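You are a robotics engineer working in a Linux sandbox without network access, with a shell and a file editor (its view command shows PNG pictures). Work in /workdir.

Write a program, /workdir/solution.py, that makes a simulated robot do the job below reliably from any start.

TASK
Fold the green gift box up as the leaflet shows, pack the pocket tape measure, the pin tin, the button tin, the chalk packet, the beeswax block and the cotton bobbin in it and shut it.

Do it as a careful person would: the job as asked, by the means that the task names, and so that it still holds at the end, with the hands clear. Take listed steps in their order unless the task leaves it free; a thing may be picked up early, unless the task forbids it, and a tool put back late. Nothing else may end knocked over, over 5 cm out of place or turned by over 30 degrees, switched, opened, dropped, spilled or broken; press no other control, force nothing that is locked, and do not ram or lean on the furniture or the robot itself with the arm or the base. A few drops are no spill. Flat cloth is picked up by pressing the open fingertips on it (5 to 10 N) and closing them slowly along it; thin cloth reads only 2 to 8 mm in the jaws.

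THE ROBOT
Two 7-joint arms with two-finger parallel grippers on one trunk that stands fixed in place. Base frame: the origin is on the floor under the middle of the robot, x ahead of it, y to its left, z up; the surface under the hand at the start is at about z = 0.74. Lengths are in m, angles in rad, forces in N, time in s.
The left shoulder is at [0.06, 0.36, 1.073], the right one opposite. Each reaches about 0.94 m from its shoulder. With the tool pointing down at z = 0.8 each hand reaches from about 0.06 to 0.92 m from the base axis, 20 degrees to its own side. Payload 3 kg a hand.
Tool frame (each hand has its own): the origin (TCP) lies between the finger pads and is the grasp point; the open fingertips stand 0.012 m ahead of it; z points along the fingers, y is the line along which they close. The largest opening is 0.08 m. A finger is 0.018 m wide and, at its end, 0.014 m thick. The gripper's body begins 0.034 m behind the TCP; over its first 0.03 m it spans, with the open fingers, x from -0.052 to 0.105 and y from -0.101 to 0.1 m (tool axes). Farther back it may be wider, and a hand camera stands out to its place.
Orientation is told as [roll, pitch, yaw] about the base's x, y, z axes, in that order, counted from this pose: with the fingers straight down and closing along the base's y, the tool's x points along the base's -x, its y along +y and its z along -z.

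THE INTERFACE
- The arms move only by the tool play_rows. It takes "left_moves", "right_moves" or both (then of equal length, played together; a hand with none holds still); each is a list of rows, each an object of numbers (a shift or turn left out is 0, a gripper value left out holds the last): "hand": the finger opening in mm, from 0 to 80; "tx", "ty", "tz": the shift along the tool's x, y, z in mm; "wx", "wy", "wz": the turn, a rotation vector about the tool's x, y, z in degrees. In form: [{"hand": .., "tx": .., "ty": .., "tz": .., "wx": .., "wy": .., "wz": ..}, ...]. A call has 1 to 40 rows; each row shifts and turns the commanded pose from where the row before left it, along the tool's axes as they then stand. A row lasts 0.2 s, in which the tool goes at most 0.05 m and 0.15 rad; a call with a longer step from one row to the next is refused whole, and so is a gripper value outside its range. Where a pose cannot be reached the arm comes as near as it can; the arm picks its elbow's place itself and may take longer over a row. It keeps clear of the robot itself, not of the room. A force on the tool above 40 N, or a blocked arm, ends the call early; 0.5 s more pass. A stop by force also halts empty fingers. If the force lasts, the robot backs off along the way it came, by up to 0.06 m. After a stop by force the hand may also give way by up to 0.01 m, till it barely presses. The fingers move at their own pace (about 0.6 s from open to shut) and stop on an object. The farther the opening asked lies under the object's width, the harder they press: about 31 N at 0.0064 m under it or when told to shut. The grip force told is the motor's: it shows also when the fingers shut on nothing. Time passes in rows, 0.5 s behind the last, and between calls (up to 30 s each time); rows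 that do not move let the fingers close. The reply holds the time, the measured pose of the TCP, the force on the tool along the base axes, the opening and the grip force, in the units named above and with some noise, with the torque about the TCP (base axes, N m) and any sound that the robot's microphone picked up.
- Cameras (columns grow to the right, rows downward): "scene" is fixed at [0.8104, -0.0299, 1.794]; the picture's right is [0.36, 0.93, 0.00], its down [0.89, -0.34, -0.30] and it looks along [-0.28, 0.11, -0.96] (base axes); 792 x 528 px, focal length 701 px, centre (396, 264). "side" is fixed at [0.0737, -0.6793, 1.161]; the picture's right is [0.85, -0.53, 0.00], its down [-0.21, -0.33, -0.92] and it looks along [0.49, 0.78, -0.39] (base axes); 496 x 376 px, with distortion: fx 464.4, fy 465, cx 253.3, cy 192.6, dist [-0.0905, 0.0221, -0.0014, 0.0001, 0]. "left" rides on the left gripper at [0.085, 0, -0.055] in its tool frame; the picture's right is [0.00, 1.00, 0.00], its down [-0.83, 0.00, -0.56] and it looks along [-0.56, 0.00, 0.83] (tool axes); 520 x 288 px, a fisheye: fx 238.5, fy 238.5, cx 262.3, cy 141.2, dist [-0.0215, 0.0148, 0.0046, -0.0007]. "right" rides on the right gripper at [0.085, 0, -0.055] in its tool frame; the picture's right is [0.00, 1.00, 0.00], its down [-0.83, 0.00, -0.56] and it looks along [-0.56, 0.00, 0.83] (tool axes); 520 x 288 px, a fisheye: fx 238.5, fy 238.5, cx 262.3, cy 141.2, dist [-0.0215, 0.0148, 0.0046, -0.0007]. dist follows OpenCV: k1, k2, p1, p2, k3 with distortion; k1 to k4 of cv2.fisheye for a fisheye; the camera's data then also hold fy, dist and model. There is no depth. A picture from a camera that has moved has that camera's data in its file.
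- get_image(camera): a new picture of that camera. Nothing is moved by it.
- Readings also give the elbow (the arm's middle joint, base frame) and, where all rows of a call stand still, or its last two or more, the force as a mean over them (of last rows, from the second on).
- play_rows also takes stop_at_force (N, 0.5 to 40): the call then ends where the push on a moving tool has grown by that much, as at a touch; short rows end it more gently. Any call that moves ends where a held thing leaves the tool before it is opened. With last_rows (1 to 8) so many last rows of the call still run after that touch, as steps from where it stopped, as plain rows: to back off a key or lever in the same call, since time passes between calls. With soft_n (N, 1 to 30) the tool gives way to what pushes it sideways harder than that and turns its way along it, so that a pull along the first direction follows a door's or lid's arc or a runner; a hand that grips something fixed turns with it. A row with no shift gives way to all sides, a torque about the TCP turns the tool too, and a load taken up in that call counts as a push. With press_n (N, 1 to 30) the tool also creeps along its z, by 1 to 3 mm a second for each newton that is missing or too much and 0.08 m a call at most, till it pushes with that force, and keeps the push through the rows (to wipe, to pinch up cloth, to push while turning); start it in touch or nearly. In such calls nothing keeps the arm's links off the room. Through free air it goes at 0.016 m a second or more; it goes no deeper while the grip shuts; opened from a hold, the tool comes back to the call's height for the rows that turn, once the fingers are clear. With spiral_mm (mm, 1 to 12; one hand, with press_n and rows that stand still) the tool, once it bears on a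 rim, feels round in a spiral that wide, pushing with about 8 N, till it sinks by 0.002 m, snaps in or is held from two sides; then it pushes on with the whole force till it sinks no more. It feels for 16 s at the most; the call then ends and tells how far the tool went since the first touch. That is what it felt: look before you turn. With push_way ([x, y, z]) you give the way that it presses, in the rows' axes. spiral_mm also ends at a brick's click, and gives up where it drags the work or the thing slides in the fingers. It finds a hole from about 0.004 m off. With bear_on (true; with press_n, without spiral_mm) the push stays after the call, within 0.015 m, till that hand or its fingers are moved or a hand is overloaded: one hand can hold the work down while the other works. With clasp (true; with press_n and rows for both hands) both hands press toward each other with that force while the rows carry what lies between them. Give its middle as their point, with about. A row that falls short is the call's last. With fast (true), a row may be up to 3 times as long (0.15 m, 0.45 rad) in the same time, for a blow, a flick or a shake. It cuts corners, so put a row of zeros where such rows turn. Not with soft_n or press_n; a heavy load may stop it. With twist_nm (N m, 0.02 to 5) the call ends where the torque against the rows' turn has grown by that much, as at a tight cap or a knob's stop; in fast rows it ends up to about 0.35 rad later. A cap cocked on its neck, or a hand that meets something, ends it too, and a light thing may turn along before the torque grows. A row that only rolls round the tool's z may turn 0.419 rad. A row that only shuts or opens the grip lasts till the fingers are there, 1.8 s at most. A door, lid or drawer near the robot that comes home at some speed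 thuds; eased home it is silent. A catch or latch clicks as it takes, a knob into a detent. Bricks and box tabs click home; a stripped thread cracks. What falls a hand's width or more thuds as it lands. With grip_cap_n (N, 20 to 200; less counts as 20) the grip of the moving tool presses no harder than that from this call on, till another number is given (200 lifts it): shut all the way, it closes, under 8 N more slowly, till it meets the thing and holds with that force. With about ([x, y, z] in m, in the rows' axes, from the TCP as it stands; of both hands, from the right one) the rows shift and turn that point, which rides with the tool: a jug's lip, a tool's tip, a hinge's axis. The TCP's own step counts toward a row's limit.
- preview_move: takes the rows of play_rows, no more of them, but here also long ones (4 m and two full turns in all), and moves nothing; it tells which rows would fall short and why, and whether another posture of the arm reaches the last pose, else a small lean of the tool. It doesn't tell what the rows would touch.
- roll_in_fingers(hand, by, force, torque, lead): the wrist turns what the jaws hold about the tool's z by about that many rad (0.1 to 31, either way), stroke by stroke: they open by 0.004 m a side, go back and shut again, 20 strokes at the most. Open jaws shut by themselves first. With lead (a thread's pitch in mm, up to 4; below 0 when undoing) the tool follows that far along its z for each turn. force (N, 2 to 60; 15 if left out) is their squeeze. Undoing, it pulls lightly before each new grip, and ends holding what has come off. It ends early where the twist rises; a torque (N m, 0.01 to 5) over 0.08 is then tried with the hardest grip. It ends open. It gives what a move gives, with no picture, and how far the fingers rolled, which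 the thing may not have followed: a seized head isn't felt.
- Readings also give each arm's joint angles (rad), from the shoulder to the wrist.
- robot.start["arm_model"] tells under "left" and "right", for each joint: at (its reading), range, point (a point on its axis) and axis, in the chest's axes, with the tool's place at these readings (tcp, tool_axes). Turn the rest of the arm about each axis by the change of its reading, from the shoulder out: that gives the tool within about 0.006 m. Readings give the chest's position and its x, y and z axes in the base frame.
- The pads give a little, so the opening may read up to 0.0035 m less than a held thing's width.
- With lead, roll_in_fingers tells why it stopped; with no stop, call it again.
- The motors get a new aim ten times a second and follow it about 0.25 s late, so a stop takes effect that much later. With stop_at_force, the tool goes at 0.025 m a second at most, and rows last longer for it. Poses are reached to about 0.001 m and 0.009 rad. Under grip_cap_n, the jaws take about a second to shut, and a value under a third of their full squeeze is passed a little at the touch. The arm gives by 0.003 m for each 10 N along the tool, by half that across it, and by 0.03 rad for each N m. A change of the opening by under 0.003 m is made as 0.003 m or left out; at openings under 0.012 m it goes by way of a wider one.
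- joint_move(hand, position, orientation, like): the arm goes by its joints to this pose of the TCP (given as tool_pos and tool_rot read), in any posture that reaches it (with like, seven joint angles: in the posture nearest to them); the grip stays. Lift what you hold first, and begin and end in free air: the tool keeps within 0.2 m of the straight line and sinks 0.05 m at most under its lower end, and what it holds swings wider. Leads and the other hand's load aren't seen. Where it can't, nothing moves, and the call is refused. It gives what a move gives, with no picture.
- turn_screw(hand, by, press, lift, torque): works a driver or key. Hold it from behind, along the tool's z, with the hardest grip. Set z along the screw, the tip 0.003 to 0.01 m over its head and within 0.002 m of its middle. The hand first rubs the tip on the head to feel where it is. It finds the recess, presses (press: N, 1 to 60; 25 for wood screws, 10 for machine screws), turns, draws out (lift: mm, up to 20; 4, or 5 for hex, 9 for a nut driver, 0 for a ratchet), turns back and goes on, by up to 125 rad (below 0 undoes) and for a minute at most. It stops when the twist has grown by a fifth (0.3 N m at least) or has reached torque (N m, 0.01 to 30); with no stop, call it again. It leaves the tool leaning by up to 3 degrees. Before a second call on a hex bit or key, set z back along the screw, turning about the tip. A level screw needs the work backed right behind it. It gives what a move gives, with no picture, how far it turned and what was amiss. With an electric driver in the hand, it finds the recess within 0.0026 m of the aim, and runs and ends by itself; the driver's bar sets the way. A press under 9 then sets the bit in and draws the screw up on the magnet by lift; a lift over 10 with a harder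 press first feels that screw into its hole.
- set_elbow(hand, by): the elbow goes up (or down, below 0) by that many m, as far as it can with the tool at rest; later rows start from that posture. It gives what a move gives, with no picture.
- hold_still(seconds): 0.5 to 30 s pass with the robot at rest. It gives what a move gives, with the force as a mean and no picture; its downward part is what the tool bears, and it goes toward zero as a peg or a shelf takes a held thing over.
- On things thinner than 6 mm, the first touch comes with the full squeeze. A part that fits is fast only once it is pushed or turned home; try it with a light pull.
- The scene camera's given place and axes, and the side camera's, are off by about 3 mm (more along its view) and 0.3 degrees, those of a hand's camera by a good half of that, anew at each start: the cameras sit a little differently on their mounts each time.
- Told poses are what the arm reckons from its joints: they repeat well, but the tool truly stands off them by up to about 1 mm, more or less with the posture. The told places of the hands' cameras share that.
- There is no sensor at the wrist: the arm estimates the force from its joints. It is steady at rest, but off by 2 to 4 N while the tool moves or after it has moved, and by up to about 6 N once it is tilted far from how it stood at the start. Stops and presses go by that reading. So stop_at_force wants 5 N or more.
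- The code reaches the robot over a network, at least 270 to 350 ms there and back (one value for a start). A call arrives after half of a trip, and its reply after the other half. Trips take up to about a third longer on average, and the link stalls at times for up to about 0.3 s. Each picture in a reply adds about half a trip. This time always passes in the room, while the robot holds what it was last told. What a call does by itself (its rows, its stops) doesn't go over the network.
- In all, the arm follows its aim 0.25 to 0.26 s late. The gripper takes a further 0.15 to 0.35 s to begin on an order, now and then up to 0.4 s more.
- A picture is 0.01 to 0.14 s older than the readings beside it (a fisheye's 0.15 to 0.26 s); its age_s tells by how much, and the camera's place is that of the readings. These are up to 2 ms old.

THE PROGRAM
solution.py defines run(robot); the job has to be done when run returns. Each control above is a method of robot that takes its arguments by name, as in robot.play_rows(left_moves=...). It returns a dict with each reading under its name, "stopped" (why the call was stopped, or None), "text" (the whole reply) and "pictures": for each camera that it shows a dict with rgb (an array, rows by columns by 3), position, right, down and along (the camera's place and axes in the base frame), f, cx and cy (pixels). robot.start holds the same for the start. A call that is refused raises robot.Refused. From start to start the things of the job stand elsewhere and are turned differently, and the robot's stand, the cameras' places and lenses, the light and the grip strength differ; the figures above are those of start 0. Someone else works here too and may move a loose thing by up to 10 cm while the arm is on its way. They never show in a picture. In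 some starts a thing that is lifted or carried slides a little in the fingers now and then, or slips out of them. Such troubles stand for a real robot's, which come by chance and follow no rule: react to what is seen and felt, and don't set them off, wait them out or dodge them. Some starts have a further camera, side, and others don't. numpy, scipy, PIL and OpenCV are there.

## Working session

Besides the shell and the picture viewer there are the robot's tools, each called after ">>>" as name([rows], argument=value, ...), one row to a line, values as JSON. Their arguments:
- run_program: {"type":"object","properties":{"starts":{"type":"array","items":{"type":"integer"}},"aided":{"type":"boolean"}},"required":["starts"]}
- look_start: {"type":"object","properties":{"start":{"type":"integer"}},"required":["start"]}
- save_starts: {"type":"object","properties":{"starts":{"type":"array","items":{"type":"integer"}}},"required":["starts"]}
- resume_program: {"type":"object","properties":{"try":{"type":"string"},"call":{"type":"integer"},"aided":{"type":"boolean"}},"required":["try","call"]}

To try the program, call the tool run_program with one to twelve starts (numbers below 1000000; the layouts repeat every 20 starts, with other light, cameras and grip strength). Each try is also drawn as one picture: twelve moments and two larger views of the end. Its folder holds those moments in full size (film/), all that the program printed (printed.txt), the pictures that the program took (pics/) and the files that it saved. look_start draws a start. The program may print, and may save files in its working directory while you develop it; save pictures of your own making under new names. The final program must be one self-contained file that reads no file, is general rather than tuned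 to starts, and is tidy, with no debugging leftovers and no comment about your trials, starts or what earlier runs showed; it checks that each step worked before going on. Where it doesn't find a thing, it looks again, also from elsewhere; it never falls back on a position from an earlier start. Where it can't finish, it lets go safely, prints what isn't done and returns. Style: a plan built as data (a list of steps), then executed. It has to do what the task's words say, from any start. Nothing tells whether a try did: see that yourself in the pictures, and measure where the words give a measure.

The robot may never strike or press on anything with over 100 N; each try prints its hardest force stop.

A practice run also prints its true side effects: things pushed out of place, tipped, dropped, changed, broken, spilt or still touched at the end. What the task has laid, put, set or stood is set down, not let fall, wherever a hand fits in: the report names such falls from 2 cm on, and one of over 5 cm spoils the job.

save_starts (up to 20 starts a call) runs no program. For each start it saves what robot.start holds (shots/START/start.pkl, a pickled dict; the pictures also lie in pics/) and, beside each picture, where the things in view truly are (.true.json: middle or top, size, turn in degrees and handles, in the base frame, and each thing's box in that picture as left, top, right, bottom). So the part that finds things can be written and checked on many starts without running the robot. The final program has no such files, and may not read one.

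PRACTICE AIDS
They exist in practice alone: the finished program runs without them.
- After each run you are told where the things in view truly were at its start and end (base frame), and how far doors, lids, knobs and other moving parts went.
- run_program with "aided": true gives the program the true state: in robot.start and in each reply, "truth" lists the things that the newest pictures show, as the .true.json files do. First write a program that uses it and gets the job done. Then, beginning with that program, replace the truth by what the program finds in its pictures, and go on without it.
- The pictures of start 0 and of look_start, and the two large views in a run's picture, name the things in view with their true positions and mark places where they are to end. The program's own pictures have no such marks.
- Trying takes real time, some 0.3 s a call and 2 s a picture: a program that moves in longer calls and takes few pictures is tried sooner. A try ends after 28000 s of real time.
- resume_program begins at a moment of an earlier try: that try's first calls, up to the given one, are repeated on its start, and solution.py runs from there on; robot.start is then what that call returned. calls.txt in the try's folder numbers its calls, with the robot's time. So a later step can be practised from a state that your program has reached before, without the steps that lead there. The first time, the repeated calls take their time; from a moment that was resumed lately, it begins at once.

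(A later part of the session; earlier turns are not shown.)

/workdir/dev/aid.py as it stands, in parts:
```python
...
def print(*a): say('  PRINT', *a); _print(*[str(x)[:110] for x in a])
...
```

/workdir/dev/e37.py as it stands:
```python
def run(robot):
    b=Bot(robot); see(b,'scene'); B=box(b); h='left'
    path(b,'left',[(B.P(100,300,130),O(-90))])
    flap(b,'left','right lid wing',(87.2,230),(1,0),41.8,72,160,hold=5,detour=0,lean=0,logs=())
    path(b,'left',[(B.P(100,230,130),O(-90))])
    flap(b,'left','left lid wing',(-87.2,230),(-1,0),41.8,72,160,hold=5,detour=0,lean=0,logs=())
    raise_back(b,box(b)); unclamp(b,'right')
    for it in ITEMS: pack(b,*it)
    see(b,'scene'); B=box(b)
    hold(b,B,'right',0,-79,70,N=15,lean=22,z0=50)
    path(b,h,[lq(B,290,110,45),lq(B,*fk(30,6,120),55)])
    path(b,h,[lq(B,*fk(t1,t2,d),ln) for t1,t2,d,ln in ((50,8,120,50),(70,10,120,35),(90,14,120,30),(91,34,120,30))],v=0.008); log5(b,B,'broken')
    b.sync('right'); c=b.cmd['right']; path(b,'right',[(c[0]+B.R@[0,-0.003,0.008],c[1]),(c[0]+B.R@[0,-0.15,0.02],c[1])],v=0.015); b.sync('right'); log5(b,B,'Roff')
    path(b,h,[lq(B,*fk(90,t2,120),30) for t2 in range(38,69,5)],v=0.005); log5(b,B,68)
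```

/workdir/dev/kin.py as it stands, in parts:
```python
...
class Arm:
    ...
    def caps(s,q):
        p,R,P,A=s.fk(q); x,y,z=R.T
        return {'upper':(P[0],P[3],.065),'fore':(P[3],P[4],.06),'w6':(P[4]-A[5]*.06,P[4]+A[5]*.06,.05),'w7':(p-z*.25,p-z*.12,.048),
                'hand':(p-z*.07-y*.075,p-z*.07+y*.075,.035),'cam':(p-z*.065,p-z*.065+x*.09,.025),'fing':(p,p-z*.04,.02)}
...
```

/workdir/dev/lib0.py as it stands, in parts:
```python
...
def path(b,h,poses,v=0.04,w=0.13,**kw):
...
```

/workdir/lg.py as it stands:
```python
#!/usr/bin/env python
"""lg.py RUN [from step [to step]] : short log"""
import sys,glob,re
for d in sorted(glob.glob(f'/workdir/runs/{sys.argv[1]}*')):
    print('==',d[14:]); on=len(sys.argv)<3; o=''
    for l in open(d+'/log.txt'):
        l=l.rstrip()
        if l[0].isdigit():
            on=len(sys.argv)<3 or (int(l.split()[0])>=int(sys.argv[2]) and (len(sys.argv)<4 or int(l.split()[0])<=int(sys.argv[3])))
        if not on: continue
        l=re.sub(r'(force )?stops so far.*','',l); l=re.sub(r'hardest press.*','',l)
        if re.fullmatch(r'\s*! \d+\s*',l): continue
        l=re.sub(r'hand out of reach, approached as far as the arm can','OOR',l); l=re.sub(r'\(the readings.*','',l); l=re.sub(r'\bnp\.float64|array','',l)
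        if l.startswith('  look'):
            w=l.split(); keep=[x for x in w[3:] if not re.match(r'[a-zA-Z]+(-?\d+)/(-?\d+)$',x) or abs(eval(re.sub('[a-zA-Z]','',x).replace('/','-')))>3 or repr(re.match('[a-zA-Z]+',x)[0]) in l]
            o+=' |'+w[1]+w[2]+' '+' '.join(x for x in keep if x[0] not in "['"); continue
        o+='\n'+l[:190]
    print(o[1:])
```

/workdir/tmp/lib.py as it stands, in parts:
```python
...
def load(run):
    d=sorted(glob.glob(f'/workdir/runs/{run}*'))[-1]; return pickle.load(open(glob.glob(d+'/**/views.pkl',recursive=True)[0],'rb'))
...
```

```bash
cd /workdir; cat > tmp/sw.py <<'E'
import sys,re,pickle,numpy as np,glob
sys.path.insert(0,'dev'); import kin
ST=pickle.load(open('shots/11/start.pkl','rb')); ARM={h:kin.Arm(ST,h) for h in('left','right')}
def swivel(h,q):
    p,R,P,A=ARM[h].fk(np.array(q)); a=P[4]-P[0]; a/=np.linalg.norm(a); e=P[3]-P[0]; e-=a*(e@a); up=np.array([0,0,1.])-a*a[2]; up/=np.linalg.norm(up); out=np.cross(up,a)*(1 if h=='left' else -1)
    return np.degrees(np.arctan2(e@out,e@up)),P
def rows(d):
    for l in open(d+'/trace.txt'):
        if ' J' not in l: continue
        qs=[list(map(float,x.split(','))) for x in l.split(' J')[1].split('/')]; yield int(l.split()[0]),qs,l
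if __name__=='__main__':
  for d in sorted(glob.glob(f'runs/{sys.argv[1]}*')):
    steps={int(re.search(r'call (\d+)',l)[1]):l.split()[0] for l in open(d+'/log.txt') if l[0].isdigit()}
    cur='0'; o={}
    for n,qs,l in rows(d):
        cur=steps[max(k for k in steps if k<n)]
        g=kin.gap(ARM['left'].caps(np.array(qs[0])),ARM['right'].caps(np.array(qs[1])))
        o.setdefault(cur,[]).append((swivel('left',qs[0])[0],swivel('right',qs[1])[0],g[0]*1000))
    print(d[-3:],' '.join(f"{k}:{np.min(v,0)[0]:.0f}..{np.max(v,0)[0]:.0f}/{np.min(v,0)[1]:.0f}..{np.max(v,0)[1]:.0f}g{np.min(v,0)[2]:.0f}" for k,v in o.items()))
E
python tmp/sw.py 084
```

```text
200 0:-1..5/-2..12g219 1:-8..5/9..10g180 2:-4..3/8..45g39 3:-4..-4/29..33g35 4:-5..2/30..39g79 5:-5..-5/21..49g81 6:-5..-5/10..20g74 7:-5..-5/1..21g75 8:-5..-5/9..21g55 9:-7..2/13..13g63 10:-9..27/13..28g25 11:29..47/28..28g25 12:47..60/27..33g42 14:50..60/33..33g42 15:35..50/33..33g49 16:45..52/20..36g132
201 0:-2..9/-2..13g236 1:-2..9/6..12g190 2:-1..8/6..57g50 3:8..8/43..45g47 4:-1..7/43..51g76 5:5..5/43..59g98 6:5..6/31..43g86 7:6..6/21..45g74 8:5..6/30..45g59 9:1..5/34..34g64 10:-41..-0/34..56g32 11:-42..-14/55..56g22 12:-14..21/-167..57g36 13:-31..9/2..12g77 14:-3..30/-171..12g27 15:-1..18/12..12g43 16:-12..54/3..20g90 17:21..22/2..18g214 18:20..23/-1..8g173 19:20..20/3..8g286 20:20..20/0..8g246 21:20..20/2..8g239 22:20..20/-3..7g282 23:-6..37/5..28g57
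202 0:0..8/-2..7g249 1:-9..8/4..6g186 2:-4..3/3..39g49 3:-4..-4/19..25g43 4:-5..2/23..32g74 5:-5..-5/31..48g82 6:-5..-5/21..30g80 7:-5..-5/10..28g80 8:-5..-5/15..28g56 9:-5..-2/18..18g69 10:-0..41/18..36g25 11:25..39/35..36g26 12:-23..48/34..40g27
203 0:0..5/-3..13g272 1:-6..5/6..11g182 2:-0..8/6..41g42 3:7..8/22..29g52 4:-0..7/28..37g74 5:5..5/34..49g93 6:5..5/23..34g87 7:5..5/13..35g78 8:5..5/21..35g59 9:1..4/26..26g72 10:-40..-0/26..47g31 11:-43..-10/47..47g18 12:-10..21/-137..48g41 14:-42..-33/44..44g-23 15:-56..-28/13..44g40
205 0:-0..2/-2..10g212 1:-6..2/8..8g132 2:-0..1/6..23g47 3:1..1/11..14g41 4:-0..1/9..21g76 5:-0..-0/18..31g96 6:-0..-0/8..17g88 7:-0..-0/1..18g76 8:-0..0/8..18g66 9:-1..-0/12..12g77 10:-5..1/12..28g32 11:-12..-1/28..28g29 12:-9..10/11..28g43 13:-1..8/1..10g90 14:1..19/1..14g10 15:3..7/13..13g44 16:-3..38/3..19g91 17:-3..-3/2..18g181 18:-3..-3/-4..6g142 19:-3..-3/3..5g185 20:-3..-3/3..7g147 21:-5..17/-3..4g257
206 0:-2..12/-1..0g205 1:-3..12/0..1g202 2:-1..1/1..53g43 3:1..1/31..38g49 4:-2..1/34..41g79 5:-2..-2/40..55g84 6:-2..-2/27..39g81 7:-2..-2/32..53g80 8:-4..6/39..57g54 9:-8..9/44..57g64 10:-40..-0/56..67g34 11:-41..-15/66..67g23 12:-35..4/54..68g25 13:-58..-33/39..55g53 14:-36..-22/-130..53g-24 15:-45..-19/52..53g38 16:-30..8/40..52g64 17:-10..9/-51..51g195
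207 0:0..10/-1..3g205 1:-14..10/2..4g184 2:-8..6/4..75g48 3:-8..-8/55..60g45 4:-9..2/55..61g75 5:-9..-8/48..68g88 6:-9..-9/35..47g86 7:-9..-9/27..51g74 8:-9..-9/36..51g61 9:-8..-3/39..39g67 10:-2..15/39..65g32 11:-1..7/65..65g25 12:-100..7/54..66g37 14:-74..-34/52..59g-6
209 0:-1..7/-22..21g203 1:-3..7/12..20g191 2:-2..11/11..34g50 3:10..10/18..20g48 4:-2..10/17..28g71 5:8..8/26..40g95 6:8..8/15..26g86 7:8..8/6..26g75 8:8..8/13..26g69 9:-3..7/18..18g82 10:-9..28/18..32g34 11:28..46/32..32g23 12:46..59/-146..35g45 14:48..59/34..34g45 15:33..47/34..34g52 16:42..49/22..37g133
210 0:-0..2/-2..11g162 1:-17..11/4..11g64 2:-21..11/4..25g57 3:-21..-21/12..19g19 4:-20..8/7..21g51 5:-20..-20/20..32g74 6:-20..-20/10..20g76 7:-20..-20/-4..7g62 8:-20..8/-1..12g54
213 0:-1..3/1..18g255 1:-6..3/10..20g163 2:-0..13/-168..24g68
216 0:-4..8/-2..12g226 1:-3..8/6..10g194 2:-2..0/5..55g46 3:-1..-1/38..41g45 4:-2..0/39..45g75 5:-2..-2/43..57g77 6:-2..-2/31..43g75 7:-2..-2/10..29g82 8:-2..-2/16..29g55 9:-2..1/19..21g61 10:-0..27/19..35g18 11:6..11/30..42g15
217 0:-4..3/-19..10g181 2:-3..3/18..35g57 3:-3..-3/22..27g33 4:-4..1/19..30g77 5:-4..-4/29..40g77 6:-4..-4/16..27g76 7:-4..-4/7..24g79 8:-4..-4/11..24g61 9:-5..2/16..17g67 10:-8..8/16..20g33 11:-28..17/17..17g19 12:12..36/-155..33g47 14:28..44/-152..29g27 15:18..23/33..33g49 16:12..54/7..18g99 17:22..22/9..17g186 18:22..22/11..14g148 19:22..22/4..10g190 20:22..22/2..12g161 21:22..37/-165..46g241
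```

```bash
cd /workdir; t(){ awk -v a=$2 -v b=$3 '$1>=a && $1<=b' runs/084_start$1/trace.txt | sed -E 's/(ns|fs|nfe|ffe|nbe|fbe|T|I|F|nw|fw)[0-9]+ //g; s/\/.*//' | cut -c1-190; }; for s in 200 209; do ./lg.py 084_start$s 13 16 | grep -v PRINT | cut -c1-200 | head -24; done; a=$(grep "^16 " runs/084_start200/log.txt | sed -E 's/.*call ([0-9]+).*/\1/'); t 200 $((a+8)) $((a+22)); echo 201; a=$(grep "^16 " runs/084_start201/log.txt | sed -E 's/.*call ([0-9]+).*/\1/'); t 201 $((a+8)) $((a+26))
```

```text
== 084_start200
13 slide the far wing within reach call 207 t549 497,200,-4
14 crease the far wing call 207 t549 497,200,-4 |216l d0.3,-1.1,-0.1 fw6/6 |225l d0.7,-1.9,0.3 fw93/93
15 start the flap call 225 t612 498,201,-3 |233l d0.4,-1.5,0.1 fl21/21
16 raise the back wall call 233 t638 497,200,-3 |238r d1.0,0.1,0.1 |245l d-0.2,-0.4,0.1
  ! 249 stopped in row 7 (left hand): the force on the tool passed its limit at 52 N
  ! 265 stopped in row 7 (left hand): the force on the tool passed its limit at 50 N
  ! 283 stopped in row 4 (left hand): the force on the tool passed its limit at 40 N
== 084_start209
13 slide the far wing within reach call 210 t568 499,197,-2
14 crease the far wing call 210 t568 499,197,-2 |219l d-0.8,-0.8,-0.4 |228l d-1.3,-1.5,-0.3 fw90/90
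15 start the flap call 228 t631 499,198,-1 |236l d-2.0,-2.1,-0.6 fl25/27
16 raise the back wall call 236 t657 498,196,-2 |241r d-1.5,0.5,-0.7 |247l d-1.5,-0.9,-0.6
  ! 251 stopped in row 4 (left hand): the force on the tool passed its limit at 40 N
  ! 269 stopped in row 7 (left hand): the force on the tool passed its limit at 51 N
  ! 288 stopped in row 7 (left hand): the force on the tool passed its limit at 44 N
241 t655 495,200 L[-0,421,198]F0,1,-0w0e2 R[-0,-77,68]F-5,-1,16w80e6 J1.24,-0.90,-1.64,2.21,-1.03,1.14,-1.46
242 t656 495,200 L[-0,421,198]F0,0,-0w0e2 R[-0,-77,68]F-5,-1,16w80e7 J1.24,-0.90,-1.64,2.21,-1.03,1.14,-1.46
243 t657 495,200 L[-0,421,198]F0,0,-0w0e2 R[-0,-77,68]F-4,-0,17w80e8 J1.24,-0.90,-1.64,2.21,-1.03,1.14,-1.46
244 t660 495,200 L[-1,330,258]F-1,2,-2w0e2 R[-0,-77,68]F-3,0,18w80e8 J1.17,-0.83,-1.40,2.32,-0.90,1.20,-1.33
246 t665 495,200 fl21 L[-1,348,100]F-0,1,-1w0e2 R[1,-76,68]F-2,-0,18w80e8 J1.42,-0.90,-1.86,2.33,-1.20,0.94,-1.24
247 t666 495,200 fl21 L[-0,343,18]F-0,0,-1w0e2 R[1,-76,68]F-2,-0,18w80e8 J1.57,-1.01,-2.08,2.27,-1.39,0.85,-1.14
248 t670 495,200 fl88 L[-1,296,44]F-0,4,-0w0e2 R[1,-76,68]F-2,0,17w80e8 J1.57,-0.96,-2.00,2.36,-1.36,0.86,-1.05
249 t672 494,174 fl49 L[1,296,36]F1,-0,-1w0e23 R[3,-76,67]F-1,-1,-0w80e6 J1.58,-0.98,-2.02,2.35,-1.36,0.85,-1.05
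250 t674 494,173 fl47 L[0,296,37]F0,0,-0w0e1 R[1,-76,80]F-1,-1,-0w80e2 J1.58,-0.97,-2.02,2.35,-1.37,0.85,-1.05
251 t676 494,172 fl46 L[0,296,36]F-0,0,-1w0e1 R[7,-175,201]F-0,0,1w80e2 J1.58,-0.97,-2.02,2.35,-1.36,0.85,-1.05
252 t677 494,172 fl46 L[0,296,50]F-0,0,-1w0e1 R[7,-176,201]F0,0,1w80e1 J1.56,-0.95,-1.99,2.36,-1.33,0.87,-1.06
253 t680 494,172 fl46 L[-5,395,202]F-0,-0,0w0e3 R[7,-176,201]F-0,0,-1w80e1 J1.21,-0.89,-1.59,2.27,-1.01,1.13,-1.42
254 t681 494,172 fl46 L[-1,420,202]F0,1,-1w0e2 R[7,-176,201]F-0,-1,2w80e1 J1.23,-0.89,-1.63,2.22,-1.02,1.14,-1.46
255 t684 494,172 L[-1,420,202]F-1,1,-0w0e2 R[-1,-80,201]F-1,-0,0w0e2 J1.23,-0.89,-1.63,2.22,-1.02,1.14,-1.46
201
296 t742 509,187 L[-2,420,202]F0,-1,-0w0e3 R[0,-76,68]F-6,-2,18w80e7 J-1.38,0.08,0.86,2.38,-0.09,0.72,-1.99
297 t744 509,187 L[-1,328,262]F-0,1,0w0e3 R[0,-77,68]F-4,-2,18w80e7 J-1.26,-0.25,0.92,2.44,0.26,0.88,-2.08
299 t749 509,187 fl22 L[-1,346,104]F-1,-0,2w0e3 R[-0,-76,68]F-4,-2,19w80e7 J-1.22,0.31,0.79,2.48,-0.48,0.49,-1.57
300 t750 509,187 fl22 L[-0,341,22]F-1,-0,0w0e4 R[-0,-76,68]F-6,-1,18w80e7 J-0.99,0.53,0.50,2.40,-0.78,0.36,-1.34
301 t754 509,187 L6 fl84 L[-1,295,47]F-1,7,2w0e2 R[0,-76,68]F-5,-1,18w80e7 J-0.96,0.44,0.58,2.48,-0.72,0.37,-1.29
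302 t756 509,186 fl93 L[-0,296,16]F-0,6,2w0e3 R[0,-76,68]F-5,-2,18w80e7 J-0.90,0.53,0.49,2.43,-0.84,0.33,-1.20
303 t758 510,185 fl93 L[-1,294,15]F-1,9,2w0e3 R[1,-77,68]F-3,-3,18w80e7 J-0.89,0.53,0.48,2.44,-0.84,0.33,-1.19
304 t762 510,185 fl93 L[-1,294,15]F-1,9,2w0e3 R[1,-77,68]F-3,-3,18w80e7 J-0.89,0.53,0.48,2.44,-0.84,0.33,-1.19
305 t767 510,182 L13 fl53 B23 L[-0,262,108]F-1,-0,-1w0e3 R[1,-78,68]F-3,-5,18w80e7 J-1.72,1.03,1.18,2.33,-0.14,0.89,-1.95
306 t769 510,182 L12 fl53 B24 L[-0,241,93]F-1,0,2w0e3 R[1,-77,68]F-3,-5,18w80e7 J-1.68,1.05,1.15,2.35,-0.15,0.82,-1.94
307 t776 510,183 L17 fl53 B91 L[-1,54,185]F0,1,1w0e3 R[1,-77,68]F-2,-5,16w80e7 J-1.47,0.49,1.57,2.58,-0.11,0.51,-1.37
308 t782 510,183 L17 fl53 B91 L[-1,55,185]F0,0,1w0e3 R[1,-77,68]F-3,-5,18w80e7 J-1.48,0.49,1.57,2.58,-0.11,0.51,-1.37
309 t786 510,183 L5 fl53 B43 L[-1,228,130]F-1,-2,3w0e4 R[1,-77,68]F-3,-6,18w80e7 J-1.73,0.96,1.26,2.42,-0.15,0.80,-1.85
310 t788 510,183 fl53 L[-0,360,209]F-1,-1,1w0e3 R[2,-77,68]F-2,-5,16w80e7 J-1.97,0.54,1.50,2.34,-0.28,0.93,-1.79
311 t791 510,183 fl53 L[-1,327,261]F-1,-0,-1w0e3 R[2,-77,68]F-3,-5,18w80e7 J-2.29,0.39,1.98,2.42,-0.45,0.93,-1.54
313 t795 510,183 fl53 L[0,329,261]F-1,-0,-2w0e3 R[-1,-74,79]F0,-1,-0w80e1 J-2.29,0.39,1.98,2.42,-0.45,0.93,-1.54
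314 t796 510,183 fl53 L[0,329,261]F1,-1,-1w0e3 R[-2,-75,169]F-0,-1,-0w80e1 J-2.29,0.39,1.98,2.42,-0.45,0.93,-1.54
```

```bash
cd /workdir; cat dev/geo.py; t(){ awk -v a=$2 -v b=$3 '$1>=a && $1<=b' runs/084_start$1/trace.txt | sed -E 's/(ns|fs|nfe|ffe|nbe|fbe|T|I|F)[0-9]+ //g; s/ R\[.*//' | cut -c1-190 | grep -A1 -E "L\[-?[0-9],29[0-9],4[0-9]\]"; }; for s in 200 209 201 205 206 217; do echo == $s; a=$(grep "^16 " runs/084_start$s/log.txt | sed -E 's/.*call ([0-9]+).*/\1/'); t $s $((a+8)) $((a+60)); done; grep -n "287\|283" dev/f2.py dev/e4*.py dev/e37.py | head
```

```text
"""offline geometry: panels of the blank, sample points of the hand (mm)"""
import numpy as np
from scipy.spatial.transform import Rotation as Rot
def mirror(P): return [(-x,y) for x,y in P]
SIDE=[(91.5,-78.4),(141.5,-78.4),(141.5,78.4),(91.5,78.4)]
FE=[(94.5,-78.4),(94.5,-138),(130,-138),(140,-120),(140,-78.4)]
BE=[(94.5,78.4),(94.5,135),(130,135),(140,117),(140,78.4)]
WING=[(87.2,137),(110,146),(124,165),(129,187),(129,262),(113,278),(87.2,278)]
PAN={ # name: parent, hinge point, axis, outline
 'floor':(None,(0,0),(1,0),[(-91.5,-81.6),(91.5,-81.6),(91.5,81.6),(-91.5,81.6)]),
 'RS':('floor',(91.5,0),(0,-1),SIDE),'LS':('floor',(-91.5,0),(0,1),mirror(SIDE)),
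 'RFE':('RS',(0,-78.4),(-1,0),FE),'LFE':('LS',(0,-78.4),(-1,0),mirror(FE)),
 'RBE':('RS',(0,78.4),(1,0),BE),'LBE':('LS',(0,78.4),(1,0),mirror(BE)),
 'FW':('floor',(0,-81.6),(-1,0),[(-92,-81.6),(92,-81.6),(92,-131.5),(-92,-131.5)]),
 'WT':('FW',(0,-131.5),(-1,0),[(-88,-131.5),(88,-131.5),(88,-138.2),(-88,-138.2)]),
 'IW':('WT',(0,-138.2),(-1,0),[(-88,-138.2),(88,-138.2),(86,-187),(-86,-187)]),
 'BW':('floor',(0,81.7),(1,0),[(-92,81.7),(92,81.7),(92,131.7),(-92,131.7)]),
 'LID':('BW',(0,131.7),(1,0),[(-87.2,131.7),(87.2,131.7),(87.2,284.5),(-87.2,284.5)]),
 'RW':('LID',(87.2,0),(0,-1),WING),'LW':('LID',(-87.2,0),(0,1),mirror(WING)),
 'FL':('LID',(0,284.5),(1,0),[(-81,284.5),(81,284.5),(81,308),(71,326),(-71,326),(-81,308)])}
def frames(A):
    F={}
    for n,(par,p,ax,_) in PAN.items():
        R=Rot.from_rotvec(np.radians(A.get(n,0))*np.array([*ax,0.])).as_matrix(); p=np.array([*p,1.5]); t=p-R@p
        F[n]=(R,t) if par is None else (F[par][0]@R,F[par][0]@t+F[par][1])
    return F
def polydist(P,X):
    P=np.array(P,float); Q=np.roll(P,-1,0); V=Q-P; D=X[:,None]-P
    u=np.clip((D*V).sum(-1)/(V*V).sum(-1),0,1); d=np.linalg.norm(D-u[...,None]*V,axis=-1).min(1)
    cr=V[:,0]*D[...,1]-V[:,1]*D[...,0]; ins=(cr>=0).all(1)|(cr<=0).all(1)
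    return np.where(ins,0,d)
def frus(z0,z1,a,b,step=5):
    o=[]
    for t in np.linspace(0,1,int(abs(z1-z0)/step)+2):
        x0,x1,y0,y1=np.array(a)*(1-t)+np.array(b)*t
        xs=np.linspace(x0,x1,int(abs(x1-x0)/step)+2); ys=np.linspace(y0,y1,int(abs(y1-y0)/step)+2)
        X,Y=np.meshgrid(xs,ys); m=np.ones(X.shape,bool)
        if 0<t<1: m[1:-1,1:-1]=False
        o.append(np.c_[X[m],Y[m],np.full(m.sum(),z0+(z1-z0)*t)])
    return np.vstack(o)
BODY={'body':frus(-34,-100,(-20,20,-100,100),(-32,32,-101,101)),'black':frus(-44,-85,(-52,-25,-20,20),(-52,-25,-20,20)),
      'cam':np.vstack([frus(-46,-78,(72,105,-20,20),(72,105,-20,20)),np.linspace((30,0,-92),(85,0,-68),15)]),'wrist':frus(-100,-250,(-45,45,-45,45),(-45,45,-45,45),10)}
def hand(w):
    o=dict(BODY)
    for s,n in((1,'f+'),(-1,'f-')):
        o[n]=np.vstack([frus(12,-10,(-9,9,s*w/2,s*(w/2+14)),(-9,9,s*w/2,s*(w/2+14)),3),frus(-10,-34,(-9,9,s*w/2,s*(w/2+14)),(-10.5,10.5,s*w/2,s*(w/2+26)),3)])
    return o
def clear(A,p,R,w,lim=8):
    """p (mm), R in the box frame -> near pairs"""
    F=frames(A); o=[]
    for k,X in hand(w).items():
        X=X@R.T+p
        if X[:,2].min()<lim: o.append((k,'table',round(X[:,2].min(),1)))
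        for n,(Rp,t) in F.items():
            L=(X-t)@Rp; m=abs(L[:,2]-1.5)<lim+2
            if m.any():
                d=np.hypot(polydist(PAN[n][3],L[m,:2]),L[m,2]-1.5).min()-1.5
                if d<lim: o.append((k,n,round(d,1)))
    return [(a,b,float(c)) for a,b,c in o]
def handgap(p1,R1,w1,p2,R2,w2):
    from scipy.spatial import cKDTree
    H2={k:cKDTree(X@R2.T+p2) for k,X in hand(w2).items()}
    return min((round(float(t.query(X[::2]@R1.T+p1)[0].min())),k,l) for k,X in hand(w1).items() for l,t in H2.items())
== 200
248 t670 495,200 nw97 fl88 L[-1,296,44]F-0,4,-0w0e2
249 t672 494,174 fl49 L[1,296,36]F1,-0,-1w0e23
--
264 t704 494,172 nw97 fl90 L[-1,296,46]F-1,4,-0w0e2
265 t706 494,147 fl52 L[1,296,36]F-1,2,-1w0e23
--
282 t740 494,145 nw97 fl88 L[-1,296,46]F-1,3,-1w0e2
283 t742 493,122 fl54 L[-0,296,38]F1,1,0w0e25
== 209
250 t687 499,196 nw88 fl88 L[-0,297,46]F2,4,1w0e2
251 t688 498,170 fl48 L[-0,297,38]F1,1,-0w10e25
--
268 t722 498,168 nw88 fl90 L[0,296,44]F2,4,-1w0e1
269 t724 499,142 fl51 L[2,296,35]F3,1,-0w9e22
--
287 t758 499,141 fw90 fl88 L[-1,296,47]F1,3,1w0e3
288 t760 498,116 fl51 L[1,296,36]F1,3,0w10e23
--
292 t767 498,115 nw88 fw90 fl50 L[0,296,49]F1,2,0w28e1
293 t769 498,115 fl50 L[-3,396,201]F1,1,1w28e2
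== 201
301 t754 509,187 L6 fw97 fl84 L[-1,295,47]F-1,7,2w0e2
302 t756 509,186 fw97 fl93 L[-0,296,16]F-0,6,2w0e3
== 205
235 t597 539,155 L4 fw92 fl86 L[0,295,46]F-1,2,1w0e1
236 t599 539,155 fw92 fl93 L[1,297,15]F-0,4,3w0e2
== 206
335 t833 483,194 nw91 fl90 L[0,296,45]F2,5,4w0e2
336 t836 483,194 nw91 fl92 L[1,297,13]F-0,4,5w0e1
== 217
189 t502 460,216 fw90 fl88 L[1,295,47]F0,4,2w0e2
190 t505 460,216 fw90 fl90 L[1,296,14]F-0,3,2w0e2
dev/f2.py:173:    path(b,h,[lq(B,287,0.8,0)],v=0.004); path(b,h,[lq(B,283,0.8,0)],v=0.001); b.last=b.r.hold_still(seconds=3); log5(b,B,0)
```

```bash
cd /workdir; awk '$1>=140 && $1<=212' runs/084_start200/trace.txt | sed -E 's/(ns|fs|nfe|ffe|nbe|fbe|T|I|F)[0-9]+ //g; s/ R\[.*J/ J/; s/\/.*//' | cut -c1-130 | awk '{print}' | grep -v "L\[-\?[0-9],4[12][0-9],[12][09][0-9]\]"
```

```text
140 t371 497,229 L[-2,149,17]F-2,4,12w80e8 J0.16,0.45,-0.20,2.43,0.97,0.48,-2.54
141 t373 497,229 L[-2,149,17]F-1,5,11w80e8 J0.16,0.45,-0.20,2.43,0.97,0.48,-2.54
142 t374 497,229 L[-2,149,17]F-2,4,12w80e8 J0.16,0.45,-0.20,2.43,0.97,0.48,-2.54
143 t377 497,229 L[-2,149,17]F-1,4,12w80e8 J0.16,0.45,-0.20,2.43,0.97,0.48,-2.54
144 t378 497,229 L[-2,149,17]F-1,4,12w80e8 J0.16,0.45,-0.20,2.43,0.97,0.48,-2.54
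145 t380 497,228 L[-4,147,32]F-1,0,-1w80e3 J0.17,0.40,-0.21,2.46,0.93,0.50,-2.51
146 t381 497,228 L[-4,146,122]F-0,-0,-1w80e3 J0.23,0.12,-0.32,2.54,0.63,0.62,-2.24
147 t388 497,228 L[-4,147,122]F-2,1,-0w80e3 J0.23,0.13,-0.32,2.54,0.63,0.62,-2.24
148 t391 497,228 L[-1,131,223]F-1,2,-2w0e3 J0.19,-0.15,-0.20,2.55,-0.04,0.74,-1.58
150 t396 497,228 L[102,214,20]F-2,1,-1w76e3 J0.10,0.60,-0.21,2.17,0.30,0.41,-0.39
151 t397 497,228 L[102,214,17]F-1,1,-1w76e3 J0.09,0.60,-0.20,2.16,0.31,0.40,-0.39
152 t398 497,228 L[103,214,15]F-0,-0,2w76e4 J0.09,0.61,-0.20,2.16,0.31,0.40,-0.39
153 t399 497,228 L[103,214,15]F-2,-0,6w76e6 J0.09,0.61,-0.20,2.16,0.31,0.40,-0.39
154 t402 494,200 L[101,171,15]F-1,3,6w76e7 J0.17,0.60,-0.20,2.19,0.31,0.38,-0.29
155 t404 493,198 L[102,214,31]F0,1,-1w76e3 J0.19,0.56,-0.22,2.21,0.30,0.40,-0.28
156 t408 493,198 L[-0,130,223]F1,0,-2w0e3 J0.36,-0.15,-0.25,2.55,-0.05,0.74,-1.42
166 t425 493,199 L[-0,170,194]F-1,1,-1w0e4 J0.28,-0.09,-0.30,2.57,-0.05,0.66,-1.60
168 t432 493,199 L[-125,129,36]F0,1,-1w0e3 J-0.58,0.44,0.86,2.92,0.93,-0.45,-0.78
169 t436 493,199 L[-54,61,31]F-0,0,-1w0e4 J0.84,0.37,-0.45,2.62,0.64,0.31,-0.27
170 t441 493,199 L[-54,61,31]F0,0,-1w0e4 J0.84,0.37,-0.45,2.62,0.64,0.31,-0.27
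171 t444 493,199 L[-63,124,94]F-1,1,-1w0e4 J1.00,0.09,-0.81,2.84,0.34,0.14,-0.20
172 t449 493,199 L[-0,170,194]F0,0,-1w0e4 J1.36,-0.47,-1.42,2.54,-0.66,0.80,-1.16
174 t454 493,199 L[124,128,37]F-1,1,-2w0e4 J2.45,-0.84,-2.35,1.94,-0.76,0.92,0.50
175 t459 493,199 L[53,61,31]F0,1,-2w0e4 J2.42,-0.71,-2.33,2.30,-1.17,0.53,0.96
176 t464 493,199 L[53,60,31]F0,2,-1w0e4 J2.42,-0.71,-2.33,2.30,-1.17,0.53,0.96
177 t466 494,200 L[61,123,94]F-0,-1,-1w0e4 J2.16,-0.65,-2.11,2.26,-0.81,0.82,0.58
178 t471 494,200 L[-1,170,193]F-1,1,-2w0e3 J1.45,-0.81,-1.48,2.49,-0.99,1.04,-0.94
180 t474 494,199 L[-2,170,193]F-1,1,-1w0e3 J1.45,-0.81,-1.48,2.49,-0.99,1.04,-0.94
181 t475 494,199 L[-2,170,193]F-1,0,-1w0e3 J1.45,-0.81,-1.48,2.49,-0.99,1.04,-0.94
190 t492 496,202 L[-0,331,193]F-1,1,-1w0e3 J1.27,-0.89,-1.57,2.35,-1.04,1.11,-1.27
192 t496 496,202 L[-151,254,90]F-1,-0,-0w0e3 J0.91,-1.04,-1.75,2.78,-1.17,0.92,-1.35
193 t498 496,202 L[-149,252,20]F0,0,-0w0e3 J1.23,-0.92,-2.00,2.75,-1.69,0.81,-0.88
194 t501 496,202 L[-139,252,15]F-11,3,-1w0e4 J1.28,-0.94,-2.02,2.72,-1.67,0.83,-0.89
195 t510 497,202 nw14 L[-77,254,43]F-2,-0,-1w0e3 J1.28,-1.10,-1.96,2.55,-1.23,0.84,-1.26
196 t512 497,202 nw14 L[-70,254,31]F-1,0,-0w0e3 J1.32,-1.12,-1.99,2.52,-1.25,0.83,-1.25
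197 t517 497,202 nw14 L[-70,254,32]F-1,-0,-0w0e3 J1.32,-1.12,-1.99,2.52,-1.25,0.83,-1.25
198 t521 497,202 nw14 L[-125,254,111]F-2,-0,-0w0e3 J0.96,-1.04,-1.68,2.73,-1.08,0.94,-1.34
199 t523 497,202 nw14 L[-0,330,194]F0,0,-1w0e4 J1.27,-0.85,-1.58,2.35,-1.02,1.09,-1.29
201 t527 497,202 nw14 L[-151,255,90]F-2,-1,-0w0e3 J0.93,-1.02,-1.75,2.77,-1.14,0.89,-1.38
202 t529 497,202 nw14 L[-150,255,18]F-1,1,0w0e4 J1.13,-1.04,-2.05,2.69,-1.35,0.77,-1.31
203 t537 497,202 nw165 L[-67,255,26]F1,0,3w0e5 J1.35,-1.12,-2.01,2.49,-1.26,0.82,-1.26
204 t543 497,202 nw165 L[-67,255,26]F1,1,3w0e5 J1.36,-1.12,-2.01,2.49,-1.26,0.82,-1.26
205 t546 497,202 nw97 L[-121,255,110]F-2,0,-1w0e3 J1.00,-1.03,-1.69,2.71,-1.07,0.94,-1.36
206 t549 497,202 nw97 L[1,330,194]F-0,-0,-1w0e4 J1.30,-0.85,-1.59,2.33,-1.01,1.09,-1.31
208 t553 497,202 nw97 L[151,252,90]F-1,1,-0w0e4 J1.90,-1.19,-1.94,1.85,-0.94,1.03,-1.33
209 t554 497,202 nw97 L[149,249,20]F-0,1,-0w0e3 J2.08,-1.12,-2.14,1.87,-1.22,0.94,-1.09
210 t558 497,202 nw97 fw3 L[139,250,17]F5,3,-2w0e5 J2.06,-1.11,-2.15,1.90,-1.24,0.92,-1.07
211 t567 497,202 nw97 fw6 L[77,253,44]F-1,0,-2w0e4 J1.74,-1.18,-2.00,2.09,-1.04,0.90,-1.30
212 t569 497,202 nw97 fw6 L[70,253,32]F-1,1,-1w0e4 J1.74,-1.19,-2.02,2.10,-1.06,0.88,-1.29
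```

```bash
cd /workdir; t(){ awk -v a=$2 -v b=$3 '$1>=a && $1<=b' runs/084_start$1/trace.txt | cut -c1-190| sed -E 's/ J.*//'; }; ./lg.py 084_start213 0 3 | grep -v PRINT | cut -c1-200 | head -20; t 213 14 40;  ./lg.py 084_start210 0 2 | cut -c1-400;  ./lg.py 084_start210 8 8 | cut -c1-200|head -12; ./lg.py 084_start206 8 8 | cut -c1-200|head -12
```

```text
== 084_start213
0 find the blank and the things call 0 t0 None
1 slide the blank within reach call 16 t34 601,271,30 |19l d-1.0,0.4,0.3 |27l d-1.3,-0.4,0.4 |30l d-1.8,-0.3,0.3 |38l d-1.1,-0.5,0.3 |41l d-1.6,-0.5,0.2 |50l d-1.6,0.3,-0.2 |53l d-1.8,0.2,-0.3 |61l d-
2 start the far side call 61 t148 542,223,-2 |64l d-1.4,-0.1,-0.0 |70r d-1.6,-0.4,0.0
  ! 72  right OOR: row 2 (row 2: the arm is stretched; short by 0.016 m and 0.07 rad)
  ! 87  right OOR: row 2 (row 2: the arm is stretched; short by 0.019 m and 0.087 rad)
  ! 101  right OOR: row 2 (row 2: the arm is stretched; short by 0.022 m and 0.105 rad)
15 t34 602,271  L[44,414,230]F0,-0,0w80e1 R[-255,-315,260]F0,-0,-1w80e0
17 t41 602,271  L[44,414,230]F-0,1,-1w80e1 R[0,-200,200]F0,-2,-1w0e0
18 t44 602,271  L[-0,130,220]F0,1,-0w0e0 R[-0,-200,200]F0,-1,-0w0e1
20 t49 602,271  L[103,214,18]F-1,0,-2w76e1 R[0,-200,200]F-0,-1,0w0e0
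21 t51 602,271  L[103,214,15]F-1,1,0w76e1 R[1,-200,200]F0,-1,-0w0e0
22 t52 602,271  L[103,214,15]F-2,1,6w76e4 R[0,-200,200]F0,-1,-0w0e0
23 t53 602,271  L[103,214,15]F-3,1,6w76e4 R[0,-200,200]F0,-1,-0w0e0
24 t60 582,240  L[126,104,15]F-0,5,6w76e4 R[0,-200,200]F0,-1,-0w0e0
25 t61 582,240  L[103,214,28]F-0,-1,-2w76e2 R[224,-90,200]F1,-1,-0w0e0
26 t66 582,240  L[0,130,221]F1,0,-1w0e1 R[224,-90,200]F0,-1,-1w0e0
28 t73 582,240  L[-21,131,221]F1,-1,-1w0e1 R[0,-201,200]F-0,-0,-0w0e1
29 t76 582,240  L[-0,130,221]F-1,0,-0w0e1 R[0,-200,200]F-0,0,-0w0e1
31 t81 582,240  L[103,214,19]F-1,0,0w76e2 R[1,-200,200]F-0,-0,0w0e1
32 t82 582,240  L[103,214,16]F-0,-0,0w76e2 R[1,-200,199]F-0,0,0w0e1
33 t83 582,240  L[103,214,15]F-1,-0,3w76e3 R[1,-200,200]F0,0,0w0e0
34 t84 582,240  L[103,214,15]F-2,-0,7w76e4 R[1,-200,200]F-0,-0,0w0e1
35 t88 566,224  L[108,171,15]F0,3,5w76e5 R[1,-200,200]F-0,0,0w0e0
36 t90 566,224  L[103,214,29]F-0,-0,-2w76e2 R[151,-168,200]F-0,0,0w0e1
37 t95 566,224  L[0,129,222]F1,1,-0w0e2 R[151,-168,200]F-0,-0,0w0e1
39 t101 566,224  L[-19,144,221]F1,0,-1w0e2 R[-0,-200,200]F0,-0,0w0e1
40 t103 566,224  L[0,130,221]F-1,0,-1w0e1 R[-0,-200,200]F0,-0,0w0e0
== 084_start210
0 find the blank and the things call 0 t0 None
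1 slide the blank within reach call 18 t37 540,230,-50 |21l d-0.2,-0.6,-0.4 |29l d-0.4,-1.1,0.2 |32l d-0.2,-1.2,0.2 |40l d-0.2,-0.7,-0.2 |43l d0.1,-0.8,-0.2 |51l d-0.5,-0.6,-0.4
2 start the far side call 51 t123 457,205,-12 |54l d-0.1,-0.3,-0.3 |60r d-1.2,0.1,-0.3 |68r d0.3,-0.1,-0.0 fs28/28
== 084_start210
8 fold the front wall over the ears call 112 t292 461,205,-12 |114r d-0.0,-0.6,0.0
  ! 126 stopped in row 3 (left hand): the force on the tool passed its limit at 40 N
  PRINT fold the front wall over the ears: stopped in row 3 (left hand): the force on the tool passed its limit at 40 N  |134l d-0.2,-0.0,-0.1 F1/49 T0/55 I0/32 |139r d-0.5,-0.2,-0.2 |155r d0.0,0.2,0.
  PRINT fold the front wall over the ears: the tabs do not click into the floor |196l d-0.3,-0.1,0.1 F15/9 T55/130 I32/52 |201r d0.0,-0.6,0.2 |218r d0.3,-0.5,0.2 |235r d0.2,-0.6,0.1
  PRINT fold the front wall over the ears: the tabs do not click into the floor
  PRINT Not done from 8 fold the front wall over the ears
== 084_start206
8 fold the front wall over the ears call 123 t311 446,96,12 |125r d-1.1,-0.2,-0.3
  ! 135 stopped in row 10 (right hand): the force on the tool passed its limit at 42 N
  PRINT fold the front wall over the ears: stopped in row 10 (right hand): the force on the tool passed its limit at 42 N  |143l d0.2,-43.2,-0.3 T0/33 I0/13 |148r d-0.3,1.5,-0.5
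  ! 164  heard: click, click
```

```bash
cd /workdir; t(){ awk -v a=$2 -v b=$3 '$1>=a && $1<=b' runs/084_start$1/trace.txt | cut -c1-220| sed -E 's/ J.*//'; }; t 210 111 131; echo; t 206 122 142; echo; t 200 120 141;  t 213 41 62 | grep -E "L\[1[0-9][0-9],[0-9]+,1[0-9]\]"
```

```text
111 t292 461,206 ffe81 L[-0,147,17]F-3,-1,24w79e10 R[0,-90,189]F-1,-2,-0w0e1
113 t295 461,206 nfe80 L[0,147,17]F-3,-1,24w79e10 R[0,-90,190]F-1,-2,-1w0e0
115 t301 461,206  L[0,147,17]F-3,-1,25w79e10 R[1,-209,72]F-2,-1,-0w0e1
116 t302 461,206  L[0,147,17]F-3,-2,25w79e10 R[1,-206,18]F-3,0,2w0e1
117 t306 461,206  L[0,147,17]F-3,-1,24w79e10 R[0,-198,13]F-1,-7,2w0e2
118 t314 462,207 ffe85 F72 T8 I7 L[0,148,17]F-2,0,24w79e11 R[0,-113,108]F-3,-4,4w0e1
119 t316 462,207 ffe85 F72 T8 I7 L[0,148,17]F2,3,12w79e6 R[1,-113,108]F-4,-4,3w0e1
120 t317 462,207 ffe85 F72 T8 I7 L[0,148,17]F2,3,9w79e6 R[1,-113,108]F-4,-4,3w0e1
121 t321 461,207 nfe102 ffe101 F91 T48 I14 L[0,148,17]F2,3,9w79e6 R[1,-85,85]F-2,0,6w56e4
122 t324 461,207 nfe95 ffe95 F87 T66 I10 L[0,148,17]F2,3,9w79e6 R[1,-79,78]F-2,-1,2w42e2
123 t326 461,207 nfe90 ffe90 F84 T75 I9 L[0,148,17]F2,3,9w79e6 R[1,-80,75]F-2,-0,3w42e2
124 t329 461,207 nfe89 ffe89 F83 T83 I8 L[0,148,17]F2,3,9w79e6 R[1,-80,70]F-2,-2,2w42e1
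125 t334 461,207 nfe90 ffe90 F89 T97 I62 L[0,148,17]F2,3,9w79e5 R[1,-76,20]F-2,2,4w43e2
126 t335 459,199 nfe90 ffe90 F89 T96 I62 L[0,147,17]F-1,0,0w80e5 R[1,-75,19]F-3,0,2w28e4
127 t337 458,193 nfe89 ffe89 F86 T72 I32 L[0,147,17]F-1,0,-0w80e0 R[1,-75,21]F-4,-1,5w46e2
128 t339 461,205 nfe85 ffe85 F66 T65 I35 L[0,147,17]F-0,0,-1w80e0 R[0,-75,33]F-2,1,1w46e1
129 t341 461,206 I32 L[0,147,17]F1,1,1w80e0 R[21,-174,200]F-3,-1,1w46e1
130 t342 461,206 I32 L[1,147,29]F-0,1,1w80e1 R[21,-173,200]F-2,-1,1w46e0
131 t345 461,206 nfe80 ffe81 F49 T55 I32 L[-21,244,200]F1,2,1w80e1 R[21,-173,200]F-3,-1,1w46e0

122 t311 447,98 ffe79 L[-0,148,17]F-1,-0,26w80e9 R[0,-92,189]F-2,1,-1w0e2
124 t313 447,98 nfe80 L[2,147,17]F-1,0,26w80e9 R[0,-91,190]F-2,1,-1w0e1
126 t319 447,98  L[1,146,17]F-1,0,26w80e9 R[-1,-210,72]F-1,0,0w0e1
127 t320 447,98  L[1,146,17]F-1,1,26w80e9 R[-1,-207,16]F-1,-0,1w0e1
128 t323 447,98  L[1,146,17]F-1,0,26w80e9 R[-0,-199,12]F-2,-8,2w0e4
129 t332 447,99 nfe84 F71 T8 I7 L[1,147,17]F-2,1,28w80e9 R[-0,-115,108]F-0,-1,0w0e2
130 t334 447,99 nfe84 F72 T8 I7 L[1,147,17]F-0,0,9w80e3 R[-0,-115,108]F-1,-0,0w0e2
131 t338 445,108 nfe103 ffe103 F93 T37 I13 L[1,147,18]F-0,1,9w80e4 R[0,-86,85]F-1,2,9w56e3
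132 t340 445,108 nfe98 ffe98 F91 T52 I8 L[1,147,18]F-1,1,10w80e4 R[0,-81,79]F-0,-1,2w42e3
133 t343 445,108 nfe95 ffe95 F90 T52 I23 L[1,147,18]F-0,1,9w80e4 R[0,-81,75]F1,-1,2w42e2
134 t345 445,108 nfe94 ffe94 F89 T60 I25 L[1,147,18]F-0,1,9w80e4 R[0,-80,71]F-0,0,4w42e2
135 t348 445,109 nfe96 ffe96 F91 T62 I25 L[1,147,18]F2,0,3w80e4 R[1,-77,68]F-1,1,5w42e50
136 t351 444,115 nfe96 ffe96 F91 T59 I24 L[1,147,18]F0,-0,4w80e0 R[2,-77,69]F-1,1,3w60e2
137 t352 443,119 nfe92 ffe92 F89 T48 I19 L[1,147,18]F2,0,3w80e0 R[1,-77,79]F-1,1,2w60e2
138 t354 437,147 ns81 fs82 L[1,147,18]F1,1,3w80e0 R[-19,-173,199]F-2,2,-0w60e2
139 t356 437,147 ns81 fs82 L[2,147,29]F1,1,3w80e1 R[-19,-173,199]F-2,1,-1w60e2
140 t358 437,147 nfe80 F51 T33 I13 L[21,245,200]F1,0,4w80e1 R[-19,-173,199]F-2,1,-1w60e2
141 t362 437,147 T33 I13 L[21,245,200]F1,1,3w80e1 R[-0,-199,199]F-1,2,-0w0e2
142 t364 437,147 ns81 fs82 T33 I13 L[-0,152,199]F2,0,3w0e1 R[-0,-199,199]F-1,1,-1w0e1

120 t312 497,231 ns81 nfe137 L[-2,147,17]F-3,-2,24w80e12 R[-56,-61,33]F-1,-1,2w0e2
121 t314 497,231 nfe79 L[-2,147,17]F-3,-2,22w80e12 R[-66,-124,96]F-2,-1,-0w0e1
122 t319 497,231 ffe81 L[-2,147,17]F-4,-2,24w80e12 R[0,-90,191]F0,-0,1w0e1
124 t322 497,231 ffe81 L[-1,147,17]F-4,-2,23w80e12 R[1,-90,192]F-1,1,1w0e2
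126 t324 497,231 ffe81 L[-1,147,17]F-4,-2,26w80e13 R[1,-90,192]F-1,1,1w0e2
127 t329 497,231  L[-1,147,17]F-5,-2,26w80e13 R[1,-209,74]F-0,1,1w0e2
128 t330 497,231  L[-1,147,17]F-4,-2,26w80e13 R[1,-205,18]F-4,-1,1w0e2
129 t333 497,231  L[-1,147,17]F-4,-2,26w80e13 R[1,-198,14]F-2,-5,-1w0e3
130 t342 498,232 ffe82 F72 T8 I7 L[-1,148,17]F-4,-0,25w80e13 R[1,-114,109]F1,-2,-1w0e2
131 t343 498,232 ffe83 F73 T8 I7 L[-1,148,17]F2,0,11w80e8 R[1,-113,109]F-1,-2,0w0e2
132 t348 498,232 nfe105 ffe108 F93 T42 I14 L[-1,148,17]F1,0,11w80e8 R[2,-85,88]F-1,0,8w57e7
133 t350 498,232 nfe99 ffe102 F90 T58 I10 L[-1,148,17]F1,0,11w80e8 R[1,-79,81]F-1,0,3w42e4
134 t353 498,232 nfe95 ffe98 F88 T66 I9 L[-1,148,17]F2,0,11w80e8 R[2,-79,77]F-1,-1,4w42e5
135 t355 498,232 nfe91 ffe93 F86 T76 I9 L[-1,148,17]F1,0,11w80e8 R[1,-79,72]F-1,2,2w42e4
136 t360 498,232 nfe90 ffe90 F89 T97 I60 L[-1,148,17]F1,-0,12w80e8 R[1,-76,22]F3,3,4w42e4
137 t362 497,226 nfe90 ffe90 F89 T96 I60 L[-2,147,17]F-0,1,12w80e8 R[1,-73,21]F-3,-3,2w29e4
138 t368 497,229 nfe90 ffe90 F90 T74 I106 L[-2,149,17]F-2,5,12w80e8 R[2,-80,21]F0,-0,2w9e3
139 t370 497,229 nfe90 ffe90 F90 T74 I106 L[-2,149,17]F-2,5,12w80e8 R[2,-80,21]F-0,-1,2w9e4
140 t371 497,229 nfe90 ffe90 F90 T75 I104 L[-2,149,17]F-2,4,12w80e8 R[1,-80,21]F-0,-1,2w40e4
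141 t373 497,229 nfe90 ffe90 F90 T76 I103 L[-2,149,17]F-1,5,11w80e8 R[1,-80,90]F-2,1,-1w40e2
42 t108 566,224  L[103,214,19]F0,-1,2w76e2 R[1,-200,200]F0,0,1w0e0
43 t110 566,224  L[103,214,17]F0,-1,1w76e3 R[1,-200,200]F0,0,1w0e0
44 t110 566,224  L[103,214,15]F0,0,1w76e3 R[1,-200,200]F0,0,1w0e0
45 t112 566,224  L[103,214,15]F-1,0,5w76e5 R[1,-200,200]F0,0,1w0e0
46 t113 566,224  L[103,214,15]F-3,0,7w76e5 R[1,-200,200]F0,0,1w0e0
47 t116 553,222  L[106,198,15]F1,4,5w76e6 R[1,-200,200]F0,0,1w0e0
55 t137 553,221  L[103,214,17]F-1,-1,0w76e3 R[0,-200,200]F1,0,0w0e0
56 t138 553,221  L[103,214,15]F-1,-1,1w76e3 R[0,-200,200]F1,0,0w0e0
57 t139 553,221  L[103,214,14]F-4,-1,7w76e5 R[0,-200,200]F1,0,0w0e1
58 t142 544,223  L[108,206,15]F-1,2,4w76e6 R[0,-200,200]F1,0,0w0e0
```

```bash
cd /workdir; grep -h -i -m3 "stopped\|hardest\|stops so far" runs/084_start210/log.txt | cut -c1-400; cat runs/084_start210/printed.txt | head -8 | cut -c1-300; awk '$1>=123 && $1<=128' runs/084_start210/trace.txt | sed -E 's/.* J/J/'; grep -n -i "hardest" runs/08[0-3]*/log.txt | head -8 | cut -c1-330; grep -c "left hand): the force on the tool passed its limit at 40" runs/07[5-9]*/log.txt runs/08*/log.txt | grep -v ":0"
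```

```text
  ! 126 stopped in row 3 (left hand): the force on the tool passed its limit at 40 N 
  PRINT fold the front wall over the ears: stopped in row 3 (left hand): the force on the tool passed its limit at 40 N (the readings are from after the stop); the commanded pose is now the measured one
fold the front wall over the ears: stopped in row 3 (left hand): the force on the tool passed its limit at 40 
fold the front wall over the ears: the tabs do not click into the floor
fold the front wall over the ears: the tabs do not click into the floor
Not done from 8 fold the front wall over the ears
J0.72,0.56,-0.67,2.42,1.20,0.70,-2.75/0.82,0.60,0.09,1.94,-0.08,0.61,1.17
J0.72,0.56,-0.67,2.42,1.20,0.70,-2.75/0.82,0.61,0.08,1.93,-0.09,0.61,1.17
J0.72,0.56,-0.67,2.42,1.20,0.70,-2.75/0.83,0.72,0.07,1.89,-0.09,0.53,1.18
J0.72,0.56,-0.67,2.42,1.19,0.70,-2.75/0.84,0.73,0.07,1.88,-0.10,0.54,1.18
J0.72,0.56,-0.67,2.42,1.19,0.70,-2.75/0.84,0.72,0.07,1.89,-0.10,0.54,1.19
J0.72,0.56,-0.67,2.42,1.19,0.70,-2.75/0.84,0.70,0.07,1.89,-0.10,0.56,1.18
runs/078_start100/log.txt:6
runs/078_start101/log.txt:7
runs/078_start102/log.txt:4
runs/078_start104/log.txt:2
runs/078_start106/log.txt:2
runs/078_start108/log.txt:6
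runs/078_start110/log.txt:2
runs/078_start113/log.txt:2
runs/078_start115/log.txt:2
runs/078_start116/log.txt:6
runs/078_start117/log.txt:5
runs/078_start119/log.txt:1
runs/079_start104/log.txt:1
runs/080_start104/log.txt:1
runs/084_start200/log.txt:2
runs/084_start201/log.txt:3
runs/084_start202/log.txt:4
runs/084_start206/log.txt:2
runs/084_start209/log.txt:2
runs/084_start210/log.txt:2
runs/084_start216/log.txt:1
```

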